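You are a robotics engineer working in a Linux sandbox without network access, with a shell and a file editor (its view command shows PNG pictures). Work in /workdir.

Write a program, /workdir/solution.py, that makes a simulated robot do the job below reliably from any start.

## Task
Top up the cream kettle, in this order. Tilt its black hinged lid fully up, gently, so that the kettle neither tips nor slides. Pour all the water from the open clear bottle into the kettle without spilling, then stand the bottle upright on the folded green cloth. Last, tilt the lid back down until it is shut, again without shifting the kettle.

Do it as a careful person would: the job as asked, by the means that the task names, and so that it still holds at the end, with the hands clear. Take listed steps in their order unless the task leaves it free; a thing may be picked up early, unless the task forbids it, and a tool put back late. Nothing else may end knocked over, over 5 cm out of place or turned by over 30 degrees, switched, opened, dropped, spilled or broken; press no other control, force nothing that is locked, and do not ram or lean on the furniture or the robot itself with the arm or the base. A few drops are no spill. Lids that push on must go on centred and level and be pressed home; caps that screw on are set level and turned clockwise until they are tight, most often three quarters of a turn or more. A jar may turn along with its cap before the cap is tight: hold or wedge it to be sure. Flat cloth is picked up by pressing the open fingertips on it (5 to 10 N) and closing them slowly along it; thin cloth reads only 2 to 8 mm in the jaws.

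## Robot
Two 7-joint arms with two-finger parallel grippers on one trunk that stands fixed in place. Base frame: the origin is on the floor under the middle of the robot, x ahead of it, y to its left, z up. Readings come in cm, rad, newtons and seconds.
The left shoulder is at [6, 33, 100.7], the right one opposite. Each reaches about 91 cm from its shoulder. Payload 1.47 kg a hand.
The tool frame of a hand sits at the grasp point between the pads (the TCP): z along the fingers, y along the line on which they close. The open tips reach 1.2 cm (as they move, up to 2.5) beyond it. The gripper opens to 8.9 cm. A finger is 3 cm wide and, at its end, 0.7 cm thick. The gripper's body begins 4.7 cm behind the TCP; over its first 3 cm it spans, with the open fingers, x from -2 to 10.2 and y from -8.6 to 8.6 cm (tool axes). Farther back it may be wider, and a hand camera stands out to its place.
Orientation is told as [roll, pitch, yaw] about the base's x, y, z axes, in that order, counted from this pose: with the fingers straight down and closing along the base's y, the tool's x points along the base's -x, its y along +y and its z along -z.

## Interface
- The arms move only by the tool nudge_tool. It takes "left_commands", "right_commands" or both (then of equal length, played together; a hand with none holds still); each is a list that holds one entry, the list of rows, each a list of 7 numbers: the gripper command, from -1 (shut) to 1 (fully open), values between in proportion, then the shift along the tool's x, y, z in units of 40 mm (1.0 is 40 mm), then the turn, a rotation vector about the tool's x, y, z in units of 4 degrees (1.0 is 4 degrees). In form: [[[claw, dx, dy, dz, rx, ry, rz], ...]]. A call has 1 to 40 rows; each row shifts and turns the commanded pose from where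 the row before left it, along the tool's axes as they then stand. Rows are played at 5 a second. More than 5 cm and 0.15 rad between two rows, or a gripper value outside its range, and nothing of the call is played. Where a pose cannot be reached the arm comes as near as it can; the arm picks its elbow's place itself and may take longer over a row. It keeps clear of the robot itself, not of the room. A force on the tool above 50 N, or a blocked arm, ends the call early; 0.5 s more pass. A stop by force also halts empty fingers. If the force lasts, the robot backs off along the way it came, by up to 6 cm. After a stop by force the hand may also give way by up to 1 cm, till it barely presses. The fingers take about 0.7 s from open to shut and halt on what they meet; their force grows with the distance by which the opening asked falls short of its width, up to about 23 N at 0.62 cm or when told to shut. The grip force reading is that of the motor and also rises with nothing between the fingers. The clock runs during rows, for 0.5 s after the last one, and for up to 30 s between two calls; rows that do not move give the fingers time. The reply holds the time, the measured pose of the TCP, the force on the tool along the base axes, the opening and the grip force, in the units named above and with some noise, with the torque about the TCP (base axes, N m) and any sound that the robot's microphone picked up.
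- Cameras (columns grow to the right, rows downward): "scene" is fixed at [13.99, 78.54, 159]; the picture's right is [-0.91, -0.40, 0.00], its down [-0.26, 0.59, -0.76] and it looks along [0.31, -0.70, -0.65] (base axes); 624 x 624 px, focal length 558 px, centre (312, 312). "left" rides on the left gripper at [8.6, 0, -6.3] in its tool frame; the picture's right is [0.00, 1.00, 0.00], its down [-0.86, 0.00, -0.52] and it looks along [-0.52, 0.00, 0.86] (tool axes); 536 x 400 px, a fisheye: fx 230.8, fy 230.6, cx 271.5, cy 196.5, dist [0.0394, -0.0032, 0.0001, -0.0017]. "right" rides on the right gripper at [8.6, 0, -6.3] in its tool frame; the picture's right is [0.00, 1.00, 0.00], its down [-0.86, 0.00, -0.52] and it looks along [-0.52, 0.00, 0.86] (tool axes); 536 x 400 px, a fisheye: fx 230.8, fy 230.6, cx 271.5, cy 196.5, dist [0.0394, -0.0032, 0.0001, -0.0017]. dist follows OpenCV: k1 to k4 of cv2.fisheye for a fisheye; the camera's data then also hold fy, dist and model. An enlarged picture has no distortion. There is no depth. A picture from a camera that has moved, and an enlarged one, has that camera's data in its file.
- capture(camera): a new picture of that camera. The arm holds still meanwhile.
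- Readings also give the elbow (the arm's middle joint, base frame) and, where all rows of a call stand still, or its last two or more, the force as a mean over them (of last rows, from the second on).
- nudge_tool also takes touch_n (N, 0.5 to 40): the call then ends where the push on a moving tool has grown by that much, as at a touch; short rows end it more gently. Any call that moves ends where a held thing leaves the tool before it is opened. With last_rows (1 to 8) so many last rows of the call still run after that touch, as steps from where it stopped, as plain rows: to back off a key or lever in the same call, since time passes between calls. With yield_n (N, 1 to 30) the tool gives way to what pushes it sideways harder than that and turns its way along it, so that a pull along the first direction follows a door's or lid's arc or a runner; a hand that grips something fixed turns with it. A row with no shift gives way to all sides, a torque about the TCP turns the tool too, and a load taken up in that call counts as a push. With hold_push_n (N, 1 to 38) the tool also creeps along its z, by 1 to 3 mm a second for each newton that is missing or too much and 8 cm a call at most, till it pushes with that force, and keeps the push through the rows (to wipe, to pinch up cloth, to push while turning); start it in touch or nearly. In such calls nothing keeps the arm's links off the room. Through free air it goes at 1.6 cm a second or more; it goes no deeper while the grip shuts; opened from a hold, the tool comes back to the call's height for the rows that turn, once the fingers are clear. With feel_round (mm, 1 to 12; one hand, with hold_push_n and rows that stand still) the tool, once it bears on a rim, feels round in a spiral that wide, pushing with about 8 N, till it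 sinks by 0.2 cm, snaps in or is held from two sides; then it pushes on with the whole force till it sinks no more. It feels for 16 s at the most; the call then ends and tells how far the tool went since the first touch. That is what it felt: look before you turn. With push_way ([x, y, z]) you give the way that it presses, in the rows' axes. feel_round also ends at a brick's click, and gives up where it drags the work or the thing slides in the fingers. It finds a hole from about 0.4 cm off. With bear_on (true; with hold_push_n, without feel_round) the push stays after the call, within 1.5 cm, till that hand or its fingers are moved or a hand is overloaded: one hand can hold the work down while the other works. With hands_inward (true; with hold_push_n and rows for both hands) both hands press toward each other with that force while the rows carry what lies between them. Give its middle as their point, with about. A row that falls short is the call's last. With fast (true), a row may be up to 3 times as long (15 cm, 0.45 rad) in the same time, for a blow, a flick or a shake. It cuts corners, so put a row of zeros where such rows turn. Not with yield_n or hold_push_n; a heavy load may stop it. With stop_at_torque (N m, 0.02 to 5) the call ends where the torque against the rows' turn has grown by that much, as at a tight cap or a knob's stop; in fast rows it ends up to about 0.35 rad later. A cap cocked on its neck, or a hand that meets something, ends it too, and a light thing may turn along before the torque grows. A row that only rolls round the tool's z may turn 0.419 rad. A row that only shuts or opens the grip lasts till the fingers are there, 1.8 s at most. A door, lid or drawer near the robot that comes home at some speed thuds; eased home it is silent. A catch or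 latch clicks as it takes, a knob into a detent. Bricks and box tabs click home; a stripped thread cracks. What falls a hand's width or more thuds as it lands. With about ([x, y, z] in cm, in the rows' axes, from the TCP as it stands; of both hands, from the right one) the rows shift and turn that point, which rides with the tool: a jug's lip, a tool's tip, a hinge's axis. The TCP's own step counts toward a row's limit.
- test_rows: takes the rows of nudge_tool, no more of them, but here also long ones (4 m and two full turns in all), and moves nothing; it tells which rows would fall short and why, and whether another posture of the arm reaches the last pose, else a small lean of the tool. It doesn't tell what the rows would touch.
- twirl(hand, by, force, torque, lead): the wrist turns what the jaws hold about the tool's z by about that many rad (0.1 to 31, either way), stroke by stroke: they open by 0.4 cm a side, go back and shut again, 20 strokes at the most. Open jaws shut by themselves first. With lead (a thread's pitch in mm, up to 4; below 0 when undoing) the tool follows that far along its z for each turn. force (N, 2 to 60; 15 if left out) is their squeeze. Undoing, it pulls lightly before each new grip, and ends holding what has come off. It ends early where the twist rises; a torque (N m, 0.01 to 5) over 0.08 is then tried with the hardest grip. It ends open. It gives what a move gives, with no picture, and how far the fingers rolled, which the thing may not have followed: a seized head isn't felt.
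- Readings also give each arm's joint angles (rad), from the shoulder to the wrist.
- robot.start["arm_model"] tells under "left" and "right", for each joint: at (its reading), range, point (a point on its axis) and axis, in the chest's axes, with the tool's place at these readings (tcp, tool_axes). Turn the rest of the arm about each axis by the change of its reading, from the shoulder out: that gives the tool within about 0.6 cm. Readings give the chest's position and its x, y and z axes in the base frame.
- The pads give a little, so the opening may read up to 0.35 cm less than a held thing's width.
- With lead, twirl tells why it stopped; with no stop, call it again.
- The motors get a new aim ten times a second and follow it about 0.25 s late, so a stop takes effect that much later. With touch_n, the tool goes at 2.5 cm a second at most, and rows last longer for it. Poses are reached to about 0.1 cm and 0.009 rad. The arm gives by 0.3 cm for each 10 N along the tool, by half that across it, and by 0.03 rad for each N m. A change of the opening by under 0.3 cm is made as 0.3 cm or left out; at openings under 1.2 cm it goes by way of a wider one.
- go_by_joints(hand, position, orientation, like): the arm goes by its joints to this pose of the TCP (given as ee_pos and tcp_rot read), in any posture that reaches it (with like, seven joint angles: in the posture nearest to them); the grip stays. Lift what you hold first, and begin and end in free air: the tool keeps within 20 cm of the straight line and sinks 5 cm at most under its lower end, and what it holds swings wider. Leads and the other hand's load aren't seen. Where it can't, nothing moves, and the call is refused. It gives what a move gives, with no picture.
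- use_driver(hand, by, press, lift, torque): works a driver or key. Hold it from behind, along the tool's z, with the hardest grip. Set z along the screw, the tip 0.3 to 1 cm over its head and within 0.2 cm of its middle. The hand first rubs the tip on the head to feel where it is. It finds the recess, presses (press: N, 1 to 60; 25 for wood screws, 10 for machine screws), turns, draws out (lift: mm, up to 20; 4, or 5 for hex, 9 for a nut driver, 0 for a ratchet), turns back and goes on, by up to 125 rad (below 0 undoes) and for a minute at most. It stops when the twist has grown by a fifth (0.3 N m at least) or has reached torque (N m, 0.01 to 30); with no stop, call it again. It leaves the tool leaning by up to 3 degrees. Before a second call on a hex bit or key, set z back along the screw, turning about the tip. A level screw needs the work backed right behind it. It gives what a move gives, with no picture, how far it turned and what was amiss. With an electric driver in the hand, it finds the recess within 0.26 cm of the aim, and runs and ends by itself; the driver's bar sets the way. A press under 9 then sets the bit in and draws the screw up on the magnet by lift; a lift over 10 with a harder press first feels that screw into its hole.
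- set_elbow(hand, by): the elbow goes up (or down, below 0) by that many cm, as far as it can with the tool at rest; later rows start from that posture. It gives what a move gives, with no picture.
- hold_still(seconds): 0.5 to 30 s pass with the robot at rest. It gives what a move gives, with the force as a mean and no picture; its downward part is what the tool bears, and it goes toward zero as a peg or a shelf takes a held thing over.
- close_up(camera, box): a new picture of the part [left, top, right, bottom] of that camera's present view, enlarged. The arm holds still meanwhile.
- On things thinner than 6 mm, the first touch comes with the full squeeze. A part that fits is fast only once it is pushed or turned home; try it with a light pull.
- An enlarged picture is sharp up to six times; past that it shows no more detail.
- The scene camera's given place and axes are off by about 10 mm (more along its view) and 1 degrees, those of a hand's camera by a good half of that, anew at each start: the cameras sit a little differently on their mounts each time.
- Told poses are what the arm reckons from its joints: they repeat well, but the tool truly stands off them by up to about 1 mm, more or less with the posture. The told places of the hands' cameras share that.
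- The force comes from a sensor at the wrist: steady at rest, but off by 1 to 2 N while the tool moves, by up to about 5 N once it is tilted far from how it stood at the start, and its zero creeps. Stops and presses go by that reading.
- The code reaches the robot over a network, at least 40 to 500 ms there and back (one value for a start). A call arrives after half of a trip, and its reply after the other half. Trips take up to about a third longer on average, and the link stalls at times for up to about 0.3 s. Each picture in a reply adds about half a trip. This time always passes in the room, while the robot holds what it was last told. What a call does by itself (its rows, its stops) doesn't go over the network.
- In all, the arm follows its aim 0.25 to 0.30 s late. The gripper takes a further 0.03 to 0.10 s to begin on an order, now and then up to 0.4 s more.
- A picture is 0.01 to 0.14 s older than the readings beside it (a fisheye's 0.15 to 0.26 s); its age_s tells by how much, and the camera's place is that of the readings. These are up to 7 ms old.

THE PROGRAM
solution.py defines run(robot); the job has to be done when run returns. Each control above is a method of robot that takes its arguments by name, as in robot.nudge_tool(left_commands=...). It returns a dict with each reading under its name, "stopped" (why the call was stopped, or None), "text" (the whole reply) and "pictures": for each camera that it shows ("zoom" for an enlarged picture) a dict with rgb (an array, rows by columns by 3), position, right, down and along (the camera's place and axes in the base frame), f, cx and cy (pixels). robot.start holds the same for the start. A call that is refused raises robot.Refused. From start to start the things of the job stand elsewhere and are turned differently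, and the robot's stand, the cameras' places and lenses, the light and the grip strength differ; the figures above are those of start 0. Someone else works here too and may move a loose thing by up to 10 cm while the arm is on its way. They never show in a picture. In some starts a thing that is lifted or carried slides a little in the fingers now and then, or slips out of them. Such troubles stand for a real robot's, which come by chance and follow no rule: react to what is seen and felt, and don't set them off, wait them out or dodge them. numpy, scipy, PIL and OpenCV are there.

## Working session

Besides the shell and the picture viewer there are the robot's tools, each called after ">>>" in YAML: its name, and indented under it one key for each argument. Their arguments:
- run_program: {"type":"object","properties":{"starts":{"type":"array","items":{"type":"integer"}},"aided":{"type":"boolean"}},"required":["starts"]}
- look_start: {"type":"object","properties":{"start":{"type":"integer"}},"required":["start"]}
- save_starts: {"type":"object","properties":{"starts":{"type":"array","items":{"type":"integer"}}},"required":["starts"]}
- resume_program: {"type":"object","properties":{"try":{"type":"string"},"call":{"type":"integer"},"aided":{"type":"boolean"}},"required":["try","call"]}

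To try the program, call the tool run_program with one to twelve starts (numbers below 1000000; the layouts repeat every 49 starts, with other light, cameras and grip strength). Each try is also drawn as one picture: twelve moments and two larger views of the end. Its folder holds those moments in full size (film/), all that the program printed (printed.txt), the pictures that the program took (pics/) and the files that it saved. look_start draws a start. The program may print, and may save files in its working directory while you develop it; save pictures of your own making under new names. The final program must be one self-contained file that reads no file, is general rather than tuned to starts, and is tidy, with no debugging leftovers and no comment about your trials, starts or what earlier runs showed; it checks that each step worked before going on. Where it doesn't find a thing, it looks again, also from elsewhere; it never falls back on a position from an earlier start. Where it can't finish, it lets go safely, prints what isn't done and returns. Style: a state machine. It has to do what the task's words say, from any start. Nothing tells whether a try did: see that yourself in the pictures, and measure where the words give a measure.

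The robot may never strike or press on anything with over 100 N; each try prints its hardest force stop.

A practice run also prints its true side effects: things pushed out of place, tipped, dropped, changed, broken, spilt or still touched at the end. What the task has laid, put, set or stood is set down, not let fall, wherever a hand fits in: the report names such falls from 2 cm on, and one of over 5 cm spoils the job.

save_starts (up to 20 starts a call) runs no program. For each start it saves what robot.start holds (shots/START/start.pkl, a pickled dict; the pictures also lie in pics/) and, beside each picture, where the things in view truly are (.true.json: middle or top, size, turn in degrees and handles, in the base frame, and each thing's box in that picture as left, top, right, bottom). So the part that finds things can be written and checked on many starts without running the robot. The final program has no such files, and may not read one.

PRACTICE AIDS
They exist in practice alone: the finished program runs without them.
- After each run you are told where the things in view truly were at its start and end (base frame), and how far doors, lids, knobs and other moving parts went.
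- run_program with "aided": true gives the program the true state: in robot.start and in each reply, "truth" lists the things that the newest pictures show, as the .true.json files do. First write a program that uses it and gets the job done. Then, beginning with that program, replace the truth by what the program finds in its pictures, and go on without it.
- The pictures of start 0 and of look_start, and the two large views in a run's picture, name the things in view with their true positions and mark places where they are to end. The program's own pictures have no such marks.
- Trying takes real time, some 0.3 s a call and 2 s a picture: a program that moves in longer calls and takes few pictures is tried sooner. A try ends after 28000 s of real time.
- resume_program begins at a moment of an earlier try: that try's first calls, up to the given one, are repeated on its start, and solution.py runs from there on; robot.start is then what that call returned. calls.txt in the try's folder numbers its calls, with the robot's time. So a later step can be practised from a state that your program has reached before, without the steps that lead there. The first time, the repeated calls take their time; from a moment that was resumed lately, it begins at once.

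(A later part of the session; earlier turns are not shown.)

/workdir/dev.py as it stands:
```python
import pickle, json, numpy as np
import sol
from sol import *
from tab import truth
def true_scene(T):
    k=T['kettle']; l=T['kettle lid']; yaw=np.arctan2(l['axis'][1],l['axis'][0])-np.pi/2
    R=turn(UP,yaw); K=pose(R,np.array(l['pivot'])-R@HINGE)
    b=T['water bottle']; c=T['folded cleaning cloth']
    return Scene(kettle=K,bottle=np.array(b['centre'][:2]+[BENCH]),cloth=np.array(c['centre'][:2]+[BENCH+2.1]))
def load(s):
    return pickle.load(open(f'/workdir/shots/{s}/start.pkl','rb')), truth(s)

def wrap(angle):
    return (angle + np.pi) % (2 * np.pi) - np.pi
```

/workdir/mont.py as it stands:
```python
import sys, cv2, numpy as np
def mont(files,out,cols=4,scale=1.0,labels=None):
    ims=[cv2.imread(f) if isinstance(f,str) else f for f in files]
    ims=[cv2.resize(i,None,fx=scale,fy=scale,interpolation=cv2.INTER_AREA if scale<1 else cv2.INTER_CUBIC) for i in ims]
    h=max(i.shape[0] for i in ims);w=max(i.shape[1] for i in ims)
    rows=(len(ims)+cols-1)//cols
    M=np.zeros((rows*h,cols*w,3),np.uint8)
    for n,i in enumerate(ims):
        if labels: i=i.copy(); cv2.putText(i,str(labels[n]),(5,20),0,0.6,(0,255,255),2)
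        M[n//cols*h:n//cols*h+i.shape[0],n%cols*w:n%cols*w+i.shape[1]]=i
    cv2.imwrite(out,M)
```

View /workdir/end_047.png

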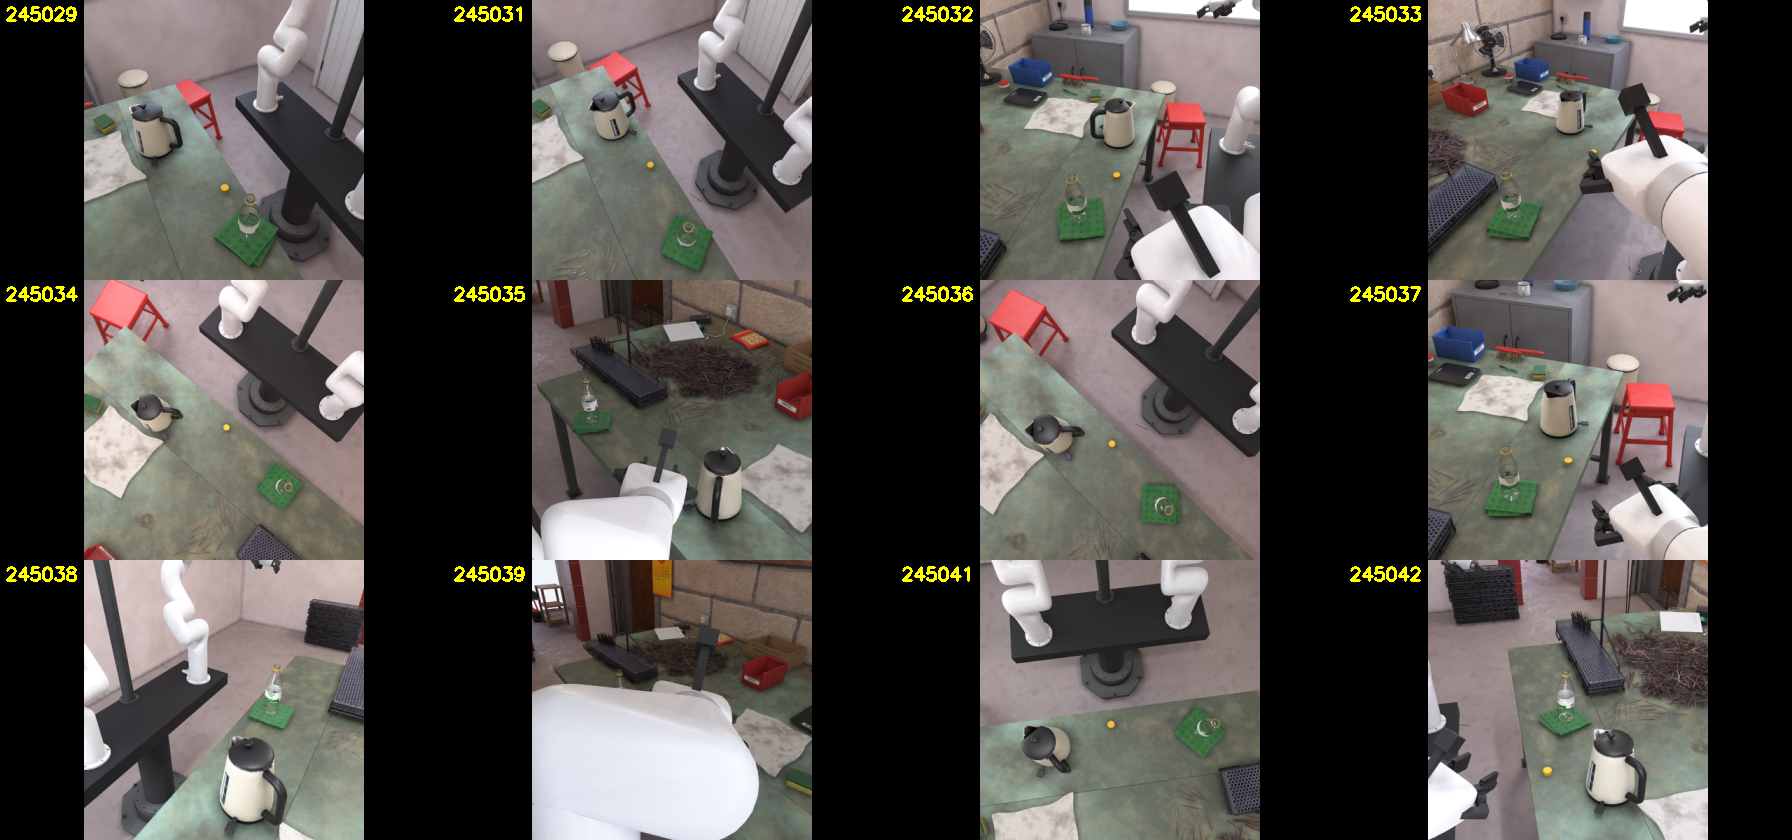

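View /workdir/drain_047.png

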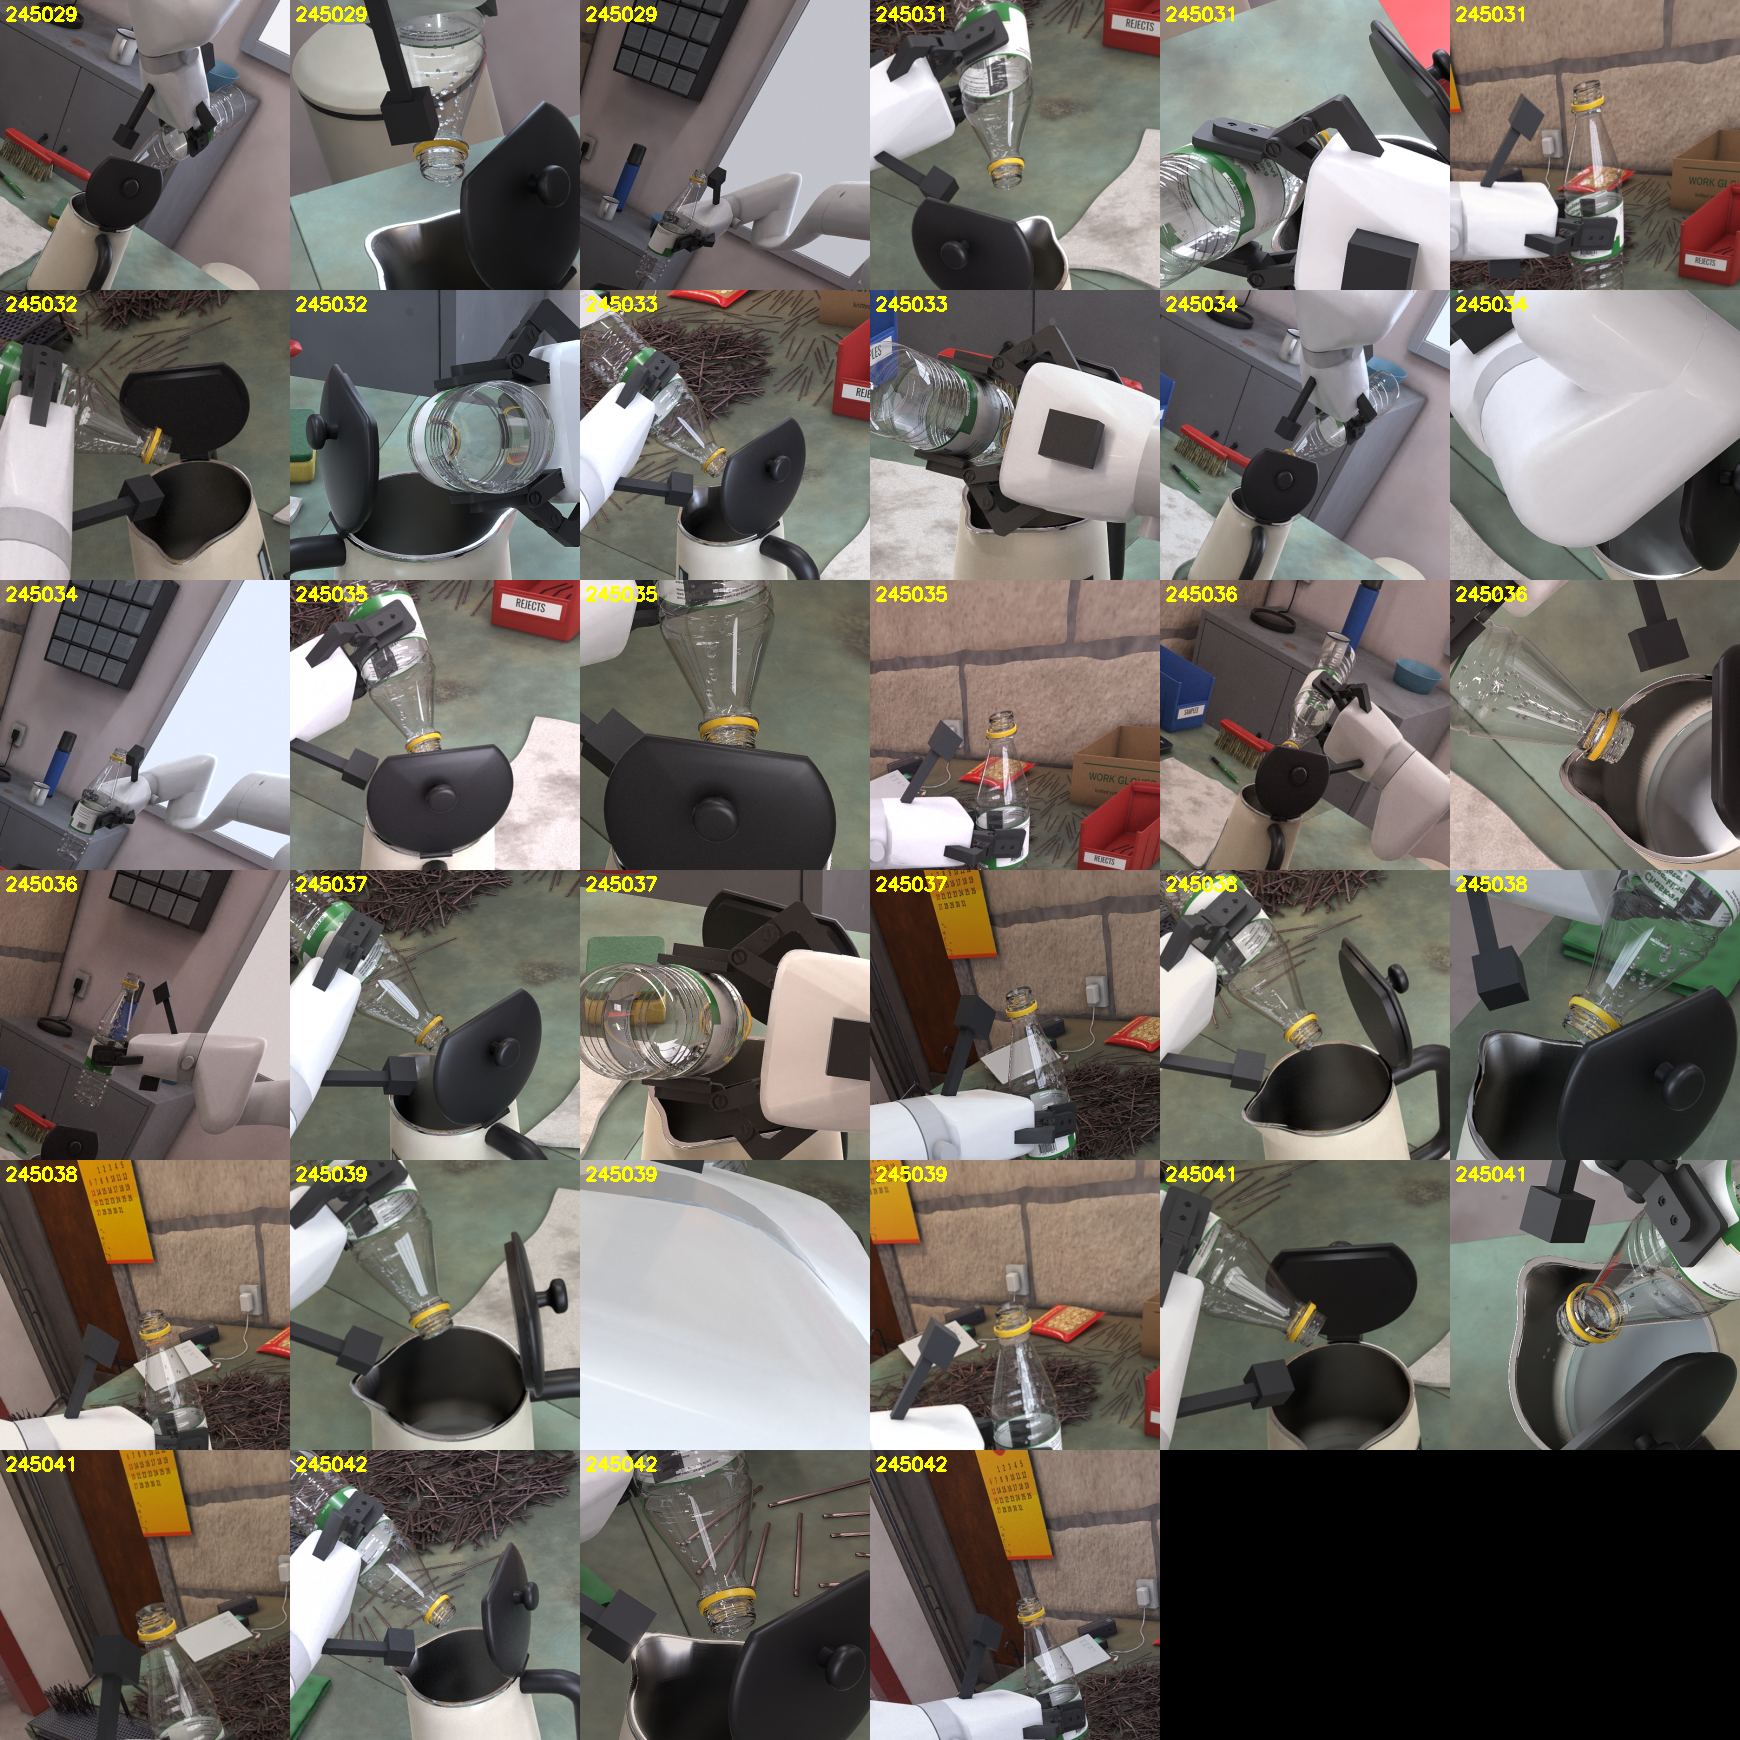

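View /workdir/runs/047_start245039/film.png

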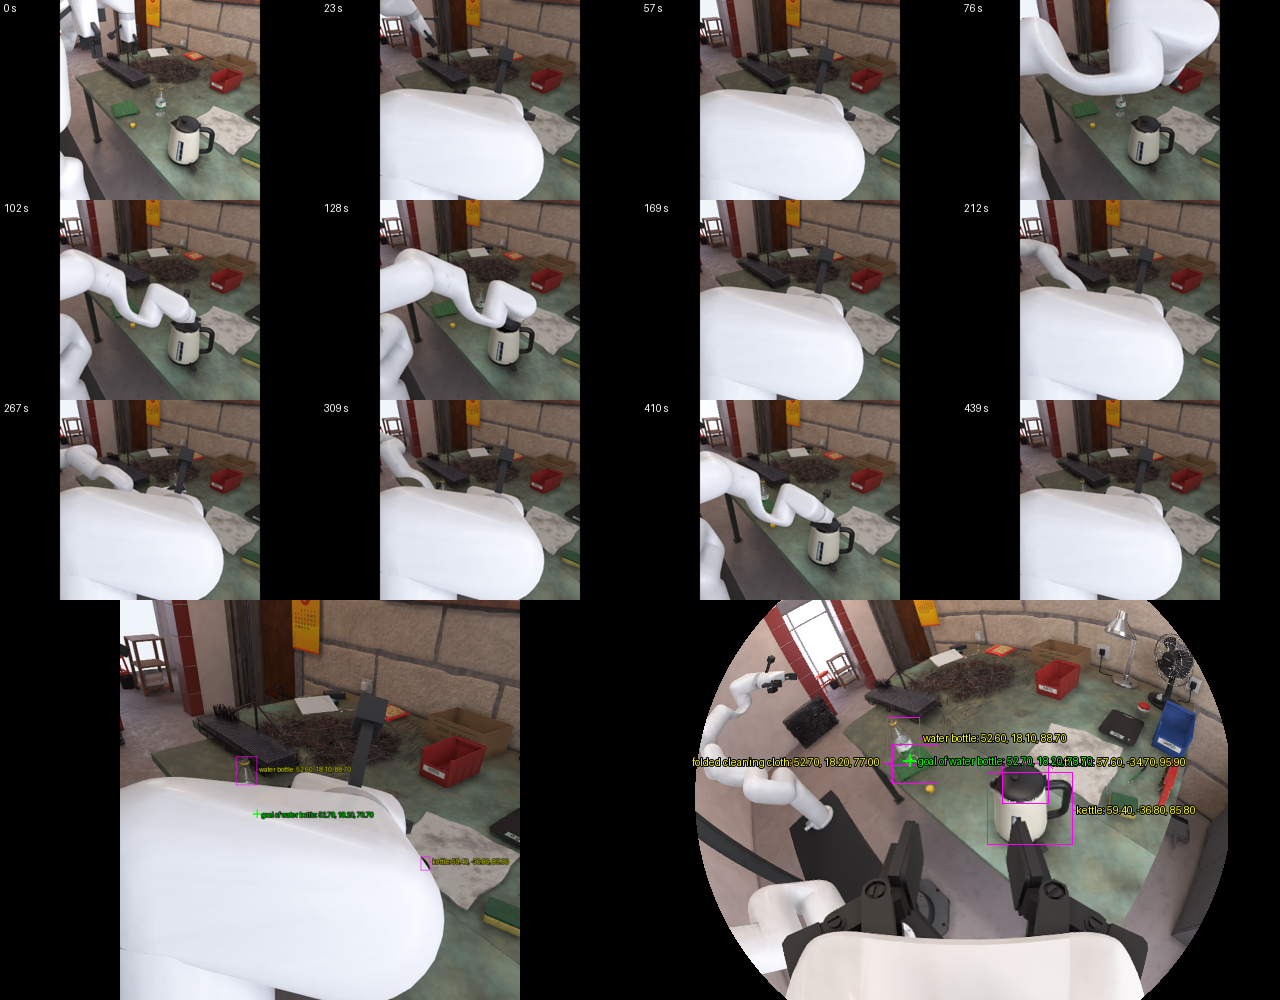

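>>> run_program:
  starts: [882044,882046,882040,882017,882002,882021,882047,882005,882018,882006,882014,882012]

```text
start 882044: the program ran to its end; ended at 505 s after 329 calls; force stops 0; side effects: none; picture: runs/048_start882044/film.png
truly, at the start (base frame, cm): kettle lid middle [65.2, -23.0, 95.9], turned to -0.0 degrees (shut 0.0, open 82.0); water bottle middle [63.6, -0.8, 86.6], turned -178.0 degrees; kettle middle [65.3, -25.8, 85.8], turned -87.0 degrees; folded cleaning cloth middle [59.1, 15.8, 77.0], turned 162.0 degrees; lid middle [48.0, 0.0, 76.6], turned -90.0 degrees
truly, at the end (base frame, cm): kettle lid middle [65.1, -23.0, 95.9], turned to -0.0 degrees (shut 0.0, open 82.0); water bottle middle [58.8, 15.5, 88.7], turned -172.0 degrees; kettle middle [65.2, -25.8, 85.8], turned -87.0 degrees; folded cleaning cloth middle [59.1, 15.8, 77.0], turned 162.0 degrees
truly, parts that move: kettle lid turns from 0 (shut) to 82 (open) degrees: -0 at the start, -0 to 82 on the way, -0 at the end; kettle switch turns from 0 (shut) to 14 (open) degrees: -0 at the start, -0 to -0 on the way, 0 at the end
0 s: survey the bench
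58 s: see what is left to do
58 s: tilt the lid up
180 s: see what is left to do
189 s: take the bottle
256 s: pour the water into the kettle
312 s: stand the bottle down
355 s: see what is left to do
367 s: tilt the lid shut
486 s: see what is left to do
The kettle is topped up and shut, and the bottle stands on the cloth.

start 882046: the program ran to its end; ended at 503 s after 316 calls; force stops 0; side effects: none; picture: runs/048_start882046/film.png
truly, at the start (base frame, cm): kettle lid middle [72.5, -19.7, 95.9], turned to -0.0 degrees (shut 0.0, open 82.0); water bottle middle [68.5, -0.6, 86.6], turned 102.0 degrees; kettle middle [74.0, -22.2, 85.9], turned -60.0 degrees; folded cleaning cloth middle [62.3, 39.8, 77.0], turned -171.0 degrees
truly, at the end (base frame, cm): kettle lid middle [72.5, -19.7, 95.9], turned to -0.0 degrees (shut 0.0, open 82.0); water bottle middle [62.4, 39.6, 88.7], turned 142.0 degrees; kettle middle [73.9, -22.2, 85.9], turned -60.0 degrees; folded cleaning cloth middle [62.3, 39.8, 77.0], turned -171.0 degrees
truly, parts that move: kettle lid turns from 0 (shut) to 82 (open) degrees: -0 at the start, -0 to 82 on the way, -0 at the end; kettle switch turns from 0 (shut) to 14 (open) degrees: 0 at the start, 0 to 0 on the way, 0 at the end
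0 s: survey the bench
58 s: see what is left to do
58 s: tilt the lid up
177 s: see what is left to do
184 s: take the bottle
253 s: pour the water into the kettle
310 s: stand the bottle down
354 s: see what is left to do
367 s: tilt the lid shut
481 s: see what is left to do
The kettle is topped up and shut, and the bottle stands on the cloth.

start 882040: the program ran to its end; ended at 466 s after 329 calls; force stops 0; side effects: none; picture: runs/048_start882040/film.png
truly, at the start (base frame, cm): kettle lid middle [67.9, -35.8, 95.9], turned to -0.0 degrees (shut 0.0, open 82.0); water bottle middle [76.4, -7.7, 86.6], turned -4.0 degrees; kettle middle [70.7, -36.5, 85.8], turned -12.0 degrees; folded cleaning cloth middle [64.8, 16.7, 77.0], turned 178.0 degrees
truly, at the end (base frame, cm): kettle lid middle [68.0, -36.0, 95.9], turned to -0.0 degrees (shut 0.0, open 82.0); water bottle middle [64.3, 16.3, 88.7], turned 5.0 degrees; kettle middle [70.7, -36.5, 85.8], turned -10.0 degrees; folded cleaning cloth middle [64.8, 16.7, 77.0], turned 178.0 degrees
truly, parts that move: kettle lid turns from 0 (shut) to 82 (open) degrees: -0 at the start, -0 to 82 on the way, -0 at the end; kettle switch turns from 0 (shut) to 14 (open) degrees: -0 at the start, -0 to -0 on the way, 0 at the end
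0 s: survey the bench
53 s: see what is left to do
53 s: tilt the lid up
162 s: see what is left to do
168 s: take the bottle
230 s: pour the water into the kettle
280 s: stand the bottle down
322 s: see what is left to do
334 s: tilt the lid shut
  the lid's knob is out of reach
334 s: get clear
334 s: see what is left to do
334 s: tilt the lid shut
  the lid's knob is out of reach
334 s: get clear
334 s: see what is left to do
334 s: tilt the lid shut
  the lid's knob is out of reach
334 s: get clear
334 s: see what is left to do
334 s: tilt the lid shut
454 s: see what is left to do
The kettle is topped up and shut, and the bottle stands on the cloth.

start 882017: the program ran to its end; ended at 422 s after 311 calls; force stops 0; side effects: none; picture: runs/048_start882017/film.png
truly, at the start (base frame, cm): kettle lid middle [60.5, -35.0, 95.9], turned to -0.0 degrees (shut 0.0, open 82.0); water bottle middle [52.9, 19.5, 86.6], turned -59.0 degrees; kettle middle [61.5, -37.6, 85.8], turned -68.0 degrees; folded cleaning cloth middle [60.5, 42.8, 77.0], turned -42.0 degrees
truly, at the end (base frame, cm): kettle lid middle [60.5, -35.0, 95.9], turned to -0.0 degrees (shut 0.0, open 82.0); water bottle middle [60.5, 42.5, 88.7], turned -51.0 degrees; kettle middle [61.5, -37.6, 85.8], turned -68.0 degrees; folded cleaning cloth middle [60.5, 42.8, 77.0], turned -42.0 degrees
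truly, parts that move: kettle lid turns from 0 (shut) to 82 (open) degrees: -0 at the start, -0 to 82 on the way, -0 at the end; kettle switch turns from 0 (shut) to 14 (open) degrees: -0 at the start, -0 to -0 on the way, 0 at the end
0 s: survey the bench
50 s: see what is left to do
50 s: tilt the lid up
148 s: see what is left to do
153 s: take the bottle
213 s: pour the water into the kettle
266 s: stand the bottle down
306 s: see what is left to do
317 s: tilt the lid shut
410 s: see what is left to do
The kettle is topped up and shut, and the bottle stands on the cloth.

start 882002: the program ran to its end; ended at 536 s after 379 calls; force stops 0; side effects: none; picture: runs/048_start882002/film.png
truly, at the start (base frame, cm): kettle lid middle [70.8, -32.9, 95.9], turned to -0.0 degrees (shut 0.0, open 82.0); water bottle middle [60.4, 18.7, 86.6], turned 39.0 degrees; kettle middle [68.1, -32.1, 85.8], turned 163.0 degrees; folded cleaning cloth middle [59.3, 45.7, 77.0], turned -6.0 degrees
truly, at the end (base frame, cm): kettle lid middle [70.7, -32.9, 95.9], turned to -0.0 degrees (shut 0.0, open 82.0); water bottle middle [59.5, 45.5, 88.7], turned 74.0 degrees; kettle middle [68.1, -32.0, 85.8], turned 162.0 degrees; folded cleaning cloth middle [59.3, 45.7, 77.0], turned -6.0 degrees
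truly, parts that move: kettle lid turns from 0 (shut) to 82 (open) degrees: -0 at the start, -0 to 82 on the way, -0 at the end; kettle switch turns from 0 (shut) to 14 (open) degrees: -0 at the start, -0 to -0 on the way, 0 at the end
0 s: survey the bench
60 s: see what is left to do
60 s: tilt the lid up
172 s: see what is left to do
182 s: take the bottle
239 s: pour the water into the kettle
293 s: stand the bottle down
335 s: see what is left to do
341 s: take the bottle
390 s: stand the bottle down
425 s: see what is left to do
428 s: tilt the lid shut
525 s: see what is left to do
The kettle is topped up and shut, and the bottle stands on the cloth.

start 882021: the program ran to its end; ended at 672 s after 486 calls; force stops 0; side effects: none; picture: runs/048_start882021/film.png
truly, at the start (base frame, cm): kettle lid middle [74.5, -17.5, 96.1], turned to -0.0 degrees (shut 0.0, open 82.0); water bottle middle [73.7, 18.5, 86.6], turned 20.0 degrees; kettle middle [72.0, -17.2, 85.9], turned 176.0 degrees; folded cleaning cloth middle [61.4, 44.7, 77.0], turned -22.0 degrees
truly, at the end (base frame, cm): kettle lid middle [74.4, -17.5, 96.1], turned to -0.0 degrees (shut 0.0, open 82.0); water bottle middle [61.5, 45.0, 88.7], turned 49.0 degrees; kettle middle [71.9, -17.2, 85.9], turned 176.0 degrees; folded cleaning cloth middle [61.4, 44.7, 77.0], turned -22.0 degrees
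truly, parts that move: kettle lid turns from 0 (shut) to 82 (open) degrees: -0 at the start, -0 to 82 on the way, -0 at the end; kettle switch turns from 0 (shut) to 14 (open) degrees: 0 at the start, 0 to 0 on the way, 0 at the end
0 s: survey the bench
58 s: see what is left to do
58 s: tilt the lid up
177 s: see what is left to do
192 s: take the bottle
250 s: pour the water into the kettle
  the bottle has slid down to its shoulder and is taken anew
250 s: stand the bottle down
287 s: see what is left to do
293 s: take the bottle
356 s: pour the water into the kettle
420 s: stand the bottle down
461 s: see what is left to do
466 s: take the bottle
518 s: stand the bottle down
554 s: see what is left to do
558 s: tilt the lid shut
659 s: see what is left to do
The kettle is topped up and shut, and the bottle stands on the cloth.

start 882047: the program ran to its end; ended at 367 s after 289 calls; force stops 0; side effects: water bottle tipped; spilled 7 ml or g; water bottle was dropped, not set down; something was spilt; picture: runs/048_start882047/film.png
truly, at the start (base frame, cm): kettle lid middle [76.1, -24.5, 96.1], turned to -0.0 degrees (shut 0.0, open 82.0); water bottle middle [62.9, 16.0, 86.6], turned 151.0 degrees; kettle middle [73.8, -23.6, 85.9], turned 163.0 degrees; folded cleaning cloth middle [57.9, 38.9, 77.0], turned 140.0 degrees
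truly, at the end (base frame, cm): kettle lid middle [71.1, -23.0, 101.7], turned to 81.9 degrees (shut 0.0, open 82.0); water bottle middle [73.9, 34.7, 79.2], turned 11.0 degrees; kettle middle [73.8, -23.6, 85.9], turned 163.0 degrees; folded cleaning cloth middle [57.8, 39.0, 77.0], turned 140.0 degrees
truly, parts that move: kettle lid turns from 0 (shut) to 82 (open) degrees: -0 at the start, -0 to 82 on the way, 81.9 at the end; kettle switch turns from 0 (shut) to 14 (open) degrees: 0 at the start, 0 to 0 on the way, 0 at the end
0 s: survey the bench
68 s: see what is left to do
68 s: tilt the lid up
190 s: see what is left to do
208 s: take the bottle
279 s: pour the water into the kettle
  the bottle or the kettle has shifted too far for this way of pouring
291 s: get clear
298 s: see what is left to do
298 s: pour the water into the kettle
  the bottle has slid down to its shoulder and is taken anew
298 s: stand the bottle down
  the right arm was stopped: stopped (right hand): the held thing left the tool; the commanded pose is now the measured one
308 s: get clear
314 s: see what is left to do
  the bottle has fallen over with its water
322 s: get clear
322 s: see what is left to do
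  the bottle has fallen over with its water
322 s: get clear
322 s: see what is left to do
  the bottle has fallen over with its water
322 s: get clear
Could not see what is left to do. Not done: pouring the water, standing the empty bottle on the cloth, shutting the lid.

start 882005: the program ran to its end; ended at 533 s after 313 calls; force stops 0; side effects: none; picture: runs/048_start882005/film.png
truly, at the start (base frame, cm): kettle lid middle [62.8, -28.3, 95.9], turned to -0.0 degrees (shut 0.0, open 82.0); water bottle middle [55.2, 5.9, 86.6], turned -29.0 degrees; kettle middle [62.7, -31.1, 85.8], turned -92.0 degrees; folded cleaning cloth middle [51.0, 42.0, 77.0], turned -99.0 degrees
truly, at the end (base frame, cm): kettle lid middle [62.8, -28.4, 95.9], turned to -0.0 degrees (shut 0.0, open 82.0); water bottle middle [51.1, 41.7, 88.7], turned -8.0 degrees; kettle middle [62.7, -31.2, 85.8], turned -92.0 degrees; folded cleaning cloth middle [51.0, 42.0, 77.0], turned -99.0 degrees
truly, parts that move: kettle lid turns from 0 (shut) to 82 (open) degrees: -0 at the start, -0 to 82 on the way, -0 at the end; kettle switch turns from 0 (shut) to 14 (open) degrees: -0 at the start, -0 to -0 on the way, 0 at the end
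0 s: survey the bench
64 s: see what is left to do
64 s: tilt the lid up
192 s: see what is left to do
202 s: take the bottle
270 s: pour the water into the kettle
331 s: stand the bottle down
375 s: see what is left to do
389 s: tilt the lid shut
508 s: see what is left to do
The kettle is topped up and shut, and the bottle stands on the cloth.

start 882018: the program ran to its end; ended at 520 s after 320 calls; force stops 0; side effects: none; picture: runs/048_start882018/film.png
truly, at the start (base frame, cm): kettle lid middle [75.0, -22.8, 95.9], turned to -0.0 degrees (shut 0.0, open 82.0); water bottle middle [55.3, 15.3, 86.6], turned 60.0 degrees; kettle middle [76.7, -25.1, 85.8], turned -54.0 degrees; folded cleaning cloth middle [59.5, 44.3, 77.0], turned 21.0 degrees
truly, at the end (base frame, cm): kettle lid middle [75.1, -22.9, 95.9], turned to -0.0 degrees (shut 0.0, open 82.0); water bottle middle [59.4, 43.8, 88.7], turned 88.0 degrees; kettle middle [76.7, -25.2, 85.8], turned -53.0 degrees; folded cleaning cloth middle [59.5, 44.3, 77.0], turned 21.0 degrees
truly, parts that move: kettle lid turns from 0 (shut) to 82 (open) degrees: -0 at the start, -0 to 82 on the way, -0 at the end; kettle switch turns from 0 (shut) to 14 (open) degrees: -0 at the start, -0 to -0 on the way, 0 at the end
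0 s: survey the bench
71 s: see what is left to do
71 s: tilt the lid up
192 s: see what is left to do
201 s: take the bottle
272 s: pour the water into the kettle
333 s: stand the bottle down
376 s: see what is left to do
390 s: tilt the lid shut
505 s: see what is left to do
The kettle is topped up and shut, and the bottle stands on the cloth.

start 882006: the program ran to its end; ended at 534 s after 318 calls; force stops 0; side effects: none; picture: runs/048_start882006/film.png
truly, at the start (base frame, cm): kettle lid middle [69.9, -43.9, 95.9], turned to -0.0 degrees (shut 0.0, open 82.0); water bottle middle [74.7, 2.8, 86.6], turned 167.0 degrees; kettle middle [72.4, -42.6, 85.8], turned 29.0 degrees; folded cleaning cloth middle [55.3, 23.9, 77.0], turned -116.0 degrees
truly, at the end (base frame, cm): kettle lid middle [69.9, -43.9, 95.9], turned to -0.0 degrees (shut 0.0, open 82.0); water bottle middle [55.2, 24.1, 88.7], turned 179.0 degrees; kettle middle [72.4, -42.6, 85.8], turned 29.0 degrees; folded cleaning cloth middle [55.3, 23.9, 77.0], turned -116.0 degrees
truly, parts that move: kettle lid turns from 0 (shut) to 82 (open) degrees: -0 at the start, -0 to 82 on the way, -0 at the end; kettle switch turns from 0 (shut) to 14 (open) degrees: -0 at the start, -0 to -0 on the way, 0 at the end
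0 s: survey the bench
62 s: see what is left to do
62 s: tilt the lid up
188 s: see what is left to do
195 s: take the bottle
260 s: pour the water into the kettle
323 s: stand the bottle down
374 s: see what is left to do
388 s: tilt the lid shut
512 s: see what is left to do
The kettle is topped up and shut, and the bottle stands on the cloth.

start 882014: the program ran to its end; ended at 505 s after 327 calls; force stops 0; side effects: none; picture: runs/048_start882014/film.png
truly, at the start (base frame, cm): kettle lid middle [79.9, -20.0, 96.0], turned to -0.0 degrees (shut 0.0, open 82.0); water bottle middle [57.4, -17.8, 86.6], turned -120.0 degrees; kettle middle [77.3, -19.5, 85.9], turned 168.0 degrees; folded cleaning cloth middle [66.9, 15.4, 77.0], turned 41.0 degrees
truly, at the end (base frame, cm): kettle lid middle [79.9, -20.0, 96.0], turned to -0.0 degrees (shut 0.0, open 82.0); water bottle middle [66.4, 16.1, 88.7], turned -46.0 degrees; kettle middle [77.3, -19.5, 85.9], turned 168.0 degrees; folded cleaning cloth middle [66.9, 15.4, 77.0], turned 41.0 degrees
truly, parts that move: kettle lid turns from 0 (shut) to 82 (open) degrees: -0 at the start, -0 to 82 on the way, -0 at the end; kettle switch turns from 0 (shut) to 14 (open) degrees: 0 at the start, 0 to 0 on the way, 0 at the end
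0 s: survey the bench
56 s: see what is left to do
56 s: tilt the lid up
173 s: see what is left to do
178 s: take the bottle
247 s: pour the water into the kettle
  the bottle or the kettle has shifted too far for this way of pouring
258 s: get clear
262 s: see what is left to do
262 s: pour the water into the kettle
325 s: stand the bottle down
368 s: see what is left to do
380 s: tilt the lid shut
490 s: see what is left to do
The kettle is topped up and shut, and the bottle stands on the cloth.

start 882012: the program ran to its end; ended at 456 s after 342 calls; force stops 0; side effects: none; picture: runs/048_start882012/film.png
truly, at the start (base frame, cm): kettle lid middle [71.3, -32.6, 95.9], turned to -0.0 degrees (shut 0.0, open 82.0); water bottle middle [60.3, -9.2, 86.6], turned 74.0 degrees; kettle middle [68.9, -31.1, 85.8], turned 150.0 degrees; folded cleaning cloth middle [67.3, 24.5, 77.0], turned -89.0 degrees
truly, at the end (base frame, cm): kettle lid middle [71.3, -32.5, 95.9], turned to -0.0 degrees (shut 0.0, open 82.0); water bottle middle [67.5, 24.1, 88.7], turned 102.0 degrees; kettle middle [68.9, -31.1, 85.8], turned 150.0 degrees; folded cleaning cloth middle [67.3, 24.5, 77.0], turned -89.0 degrees
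truly, parts that move: kettle lid turns from 0 (shut) to 82 (open) degrees: -0 at the start, -0 to 82 on the way, -0 at the end; kettle switch turns from 0 (shut) to 14 (open) degrees: -0 at the start, -0 to -0 on the way, 0 at the end
0 s: survey the bench
47 s: see what is left to do
47 s: tilt the lid up
176 s: see what is left to do
188 s: take the bottle
244 s: pour the water into the kettle
298 s: stand the bottle down
337 s: see what is left to do
348 s: tilt the lid shut
444 s: see what is left to do
The kettle is topped up and shut, and the bottle stands on the cloth.
```

```bash
cd /workdir; s=882047; awk '$2>255 && $2<325' runs/048_start$s/calls.txt | cut -c1-160 | tr '\n' ';'; echo; ls runs/048_start$s/pics | grep png | sed -n 40,110p | tr '\n' ' '
```

```text
162 256.1 s nudge_tool;163 257.3 s nudge_tool;164 257.6 s close_up;165 258.0 s close_up;166 261.6 s nudge_tool;167 261.9 s close_up;168 262.3 s close_up;169 265.6 s nudge_tool;170 265.9 s close_up;171 266.3 s close_up;172 271.1 s nudge_tool;173 273.5 s nudge_tool;174 273.7 s close_up;175 274.1 s close_up;176 279.3 s nudge_tool;177 279.6 s close_up;178 279.9 s close_up;179 282.3 s go_by_joints;180 283.7 s go_by_joints;181 284.9 s go_by_joints;182 285.2 s test_rows;183 285.5 s close_up;184 285.9 s close_up;185 286.3 s close_up;186 286.7 s close_up;187 291.4 s nudge_tool;188 291.8 s close_up;189 292.2 s close_up;190 292.6 s close_up;191 293.0 s close_up;192 293.4 s close_up;193 297.7 s nudge_tool;194 298.0 s capture;195 298.4 s capture;196 298.8 s capture;197 299.6 s close_up;198 300.0 s close_up;199 300.4 s close_up;200 303.7 s close_up;201 304.1 s capture;202 304.6 s close_up;203 305.0 s capture;204 307.8 s go_by_joints;205 312.2 s nudge_tool;206 313.2 s nudge_tool;207 314.2 s nudge_tool;208 315.8 s go_by_joints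;209 318.1 s go_by_joints;210 319.5 s go_by_joints;211 320.9 s go_by_joints;212 322.1 s go_by_joints;213 322.4 s capture;214 322.8 s capture;215 323.2 s capture;216 324.1 s close_up;217 324.5 s close_up;218 324.9 s close_up;
186_zoom.png 190_zoom.png 191_zoom.png 192_zoom.png 195_zoom.png 196_zoom.png 198_zoom.png 199_zoom.png 202_zoom.png 203_zoom.png 206_zoom.png 207_zoom.png 210_zoom.png 211_zoom.png 216_zoom.png 217_zoom.png 218_zoom.png 219_zoom.png 221_zoom.png 222_zoom.png 223_zoom.png 224_zoom.png 225_zoom.png 228_left.png 229_right.png 230_scene.png 231_zoom.png 232_zoom.png 233_zoom.png 234_zoom.png 235_right.png 236_zoom.png 237_right.png 248_left.png 249_right.png 250_scene.png 251_zoom.png 252_zoom.png 253_zoom.png 254_zoom.png 255_zoom.png 256_zoom.png 257_zoom.png 258_zoom.png 259_zoom.png 260_zoom.png 261_zoom.png 262_zoom.png 263_zoom.png 264_zoom.png 265_zoom.png 266_zoom.png 267_zoom.png 268_zoom.png 269_zoom.png 270_zoom.png 271_zoom.png 272_zoom.png 273_zoom.png 274_zoom.png 275_left.png 276_right.png 277_scene.png 278_zoom.png 279_zoom.png 280_zoom.png 281_zoom.png 282_zoom.png 283_zoom.png 284_zoom.png 285_zoom.png 
```

View /workdir/runs/048_start882047/film.png

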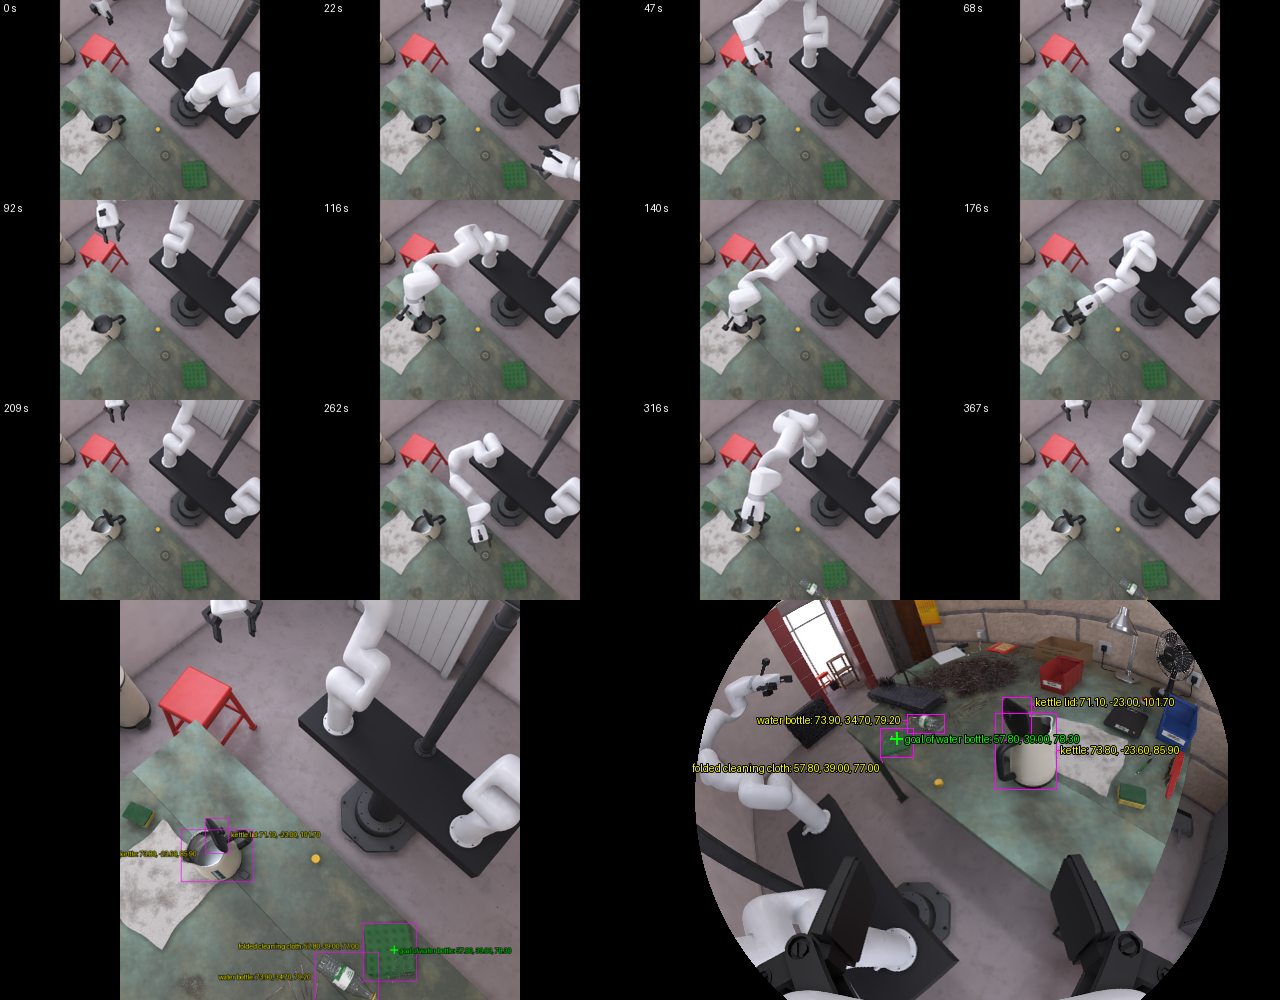

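```bash
cd /workdir; python - <<'E'
from mont import mont
import cv2
N=['202_zoom','203_zoom','206_zoom','207_zoom','210_zoom','211_zoom','216_zoom','217_zoom','221_zoom','222_zoom','223_zoom','229_right','234_zoom','235_right','236_zoom']
f=[f'runs/048_start882047/pics/{n}.png' for n in N]
ims=[]
for x in f:
    i=cv2.imread(x); s=380/max(i.shape[:2]); ims.append(cv2.resize(i,None,fx=s,fy=s,interpolation=cv2.INTER_AREA))
mont(ims,'view/slip.png',5,1.0,N)
E
cat runs/048_start882047/pics/234_zoom.json | head -c 600; sed -n 80,200p aided.py; cat faults.py | head -60
```

```text
{"position": [29.94, 55.96, 137.88], "right": [-0.7007, -0.6822, 0.2089], "down": [-0.646, 0.4821, -0.5919], "along": [0.3031, -0.5496, -0.7785], "f": 770.2, "cx": 5.7, "cy": 920.0, "age_s": 0.19}    for c in CAMERAS: rep=r.capture(camera=c); pics[c]=rep['pictures'][c]
    class R:
        start=dict(r.start,pictures=pics); Refused=r.Refused
        def __getattr__(s,n): return getattr(r,n)
    robot.start=R.start
    try:
        JOB.append(Job(robot)); j=JOB[0]; j.cameras.errors=pickle.load(open(mounts,'rb')); j.surveyed=j.poured=True; j.stood_at=np.array(stood_at)
        if before: before(j)
        j.survey=lambda: State.LOOK
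        j.run()
    finally: robot.save()
"""Development only: exercises the recovery paths."""
import aided, sol
from aided import *
class FaultyJob(Job):
    def __init__(s,robot):
        super().__init__(robot); s.n=Counter(); s.r=np.random.default_rng(int(abs(robot.start['pictures']['scene']['position'][0])*1000))
        s.plan={'kettle':{int(s.r.integers(1,4)),int(s.r.integers(8,10))},'bottle':{int(s.r.integers(2,6))},'cloth':{int(s.r.integers(1,3))}}
        s.dropped=s.plan['kettle'] in ({9,3},{8,2}) and s.plan['bottle']=={5}; say('plan',s.plan)
    def look_again(s,thing):
        s.n[thing]+=1
        if s.n[thing] in s.plan.get(thing,()): raise Trouble(f'INJECTED {thing} {s.n[thing]}')
        super().look_again(thing)
    def stand(s):
        if s.poured and not s.dropped:
            s.dropped=True; hand=s.body.hold.hand
            way=plan_stand(s.body.arms[hand],s.scene.cloth,s.body.hold.grip,s.surroundings(hand),s.rng,s.body.joints(hand)) or plan_stand(s.body.arms[hand],s.stood_at,s.body.hold.grip,s.surroundings(hand),s.rng)
            route=s.route(hand,way['first']); n=int(s.r.integers(7,20)); s.body.follow_route(hand,route[:n])
            t=s.body.tool(hand); s.body.glide(hand,[pose(turn(heading(s.r.uniform(0,6.3)),0.25)@rot_of(t),place_of(t))],within=9)
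            s.body.jaws(hand,JAW_SPAN); s.body.rest(1.0); s.body.jaws(hand,0.0); raise Trouble('INJECTED drop')
        return super().stand()
def run(robot):
    aided.Job=FaultyJob; aided.run(robot)
```

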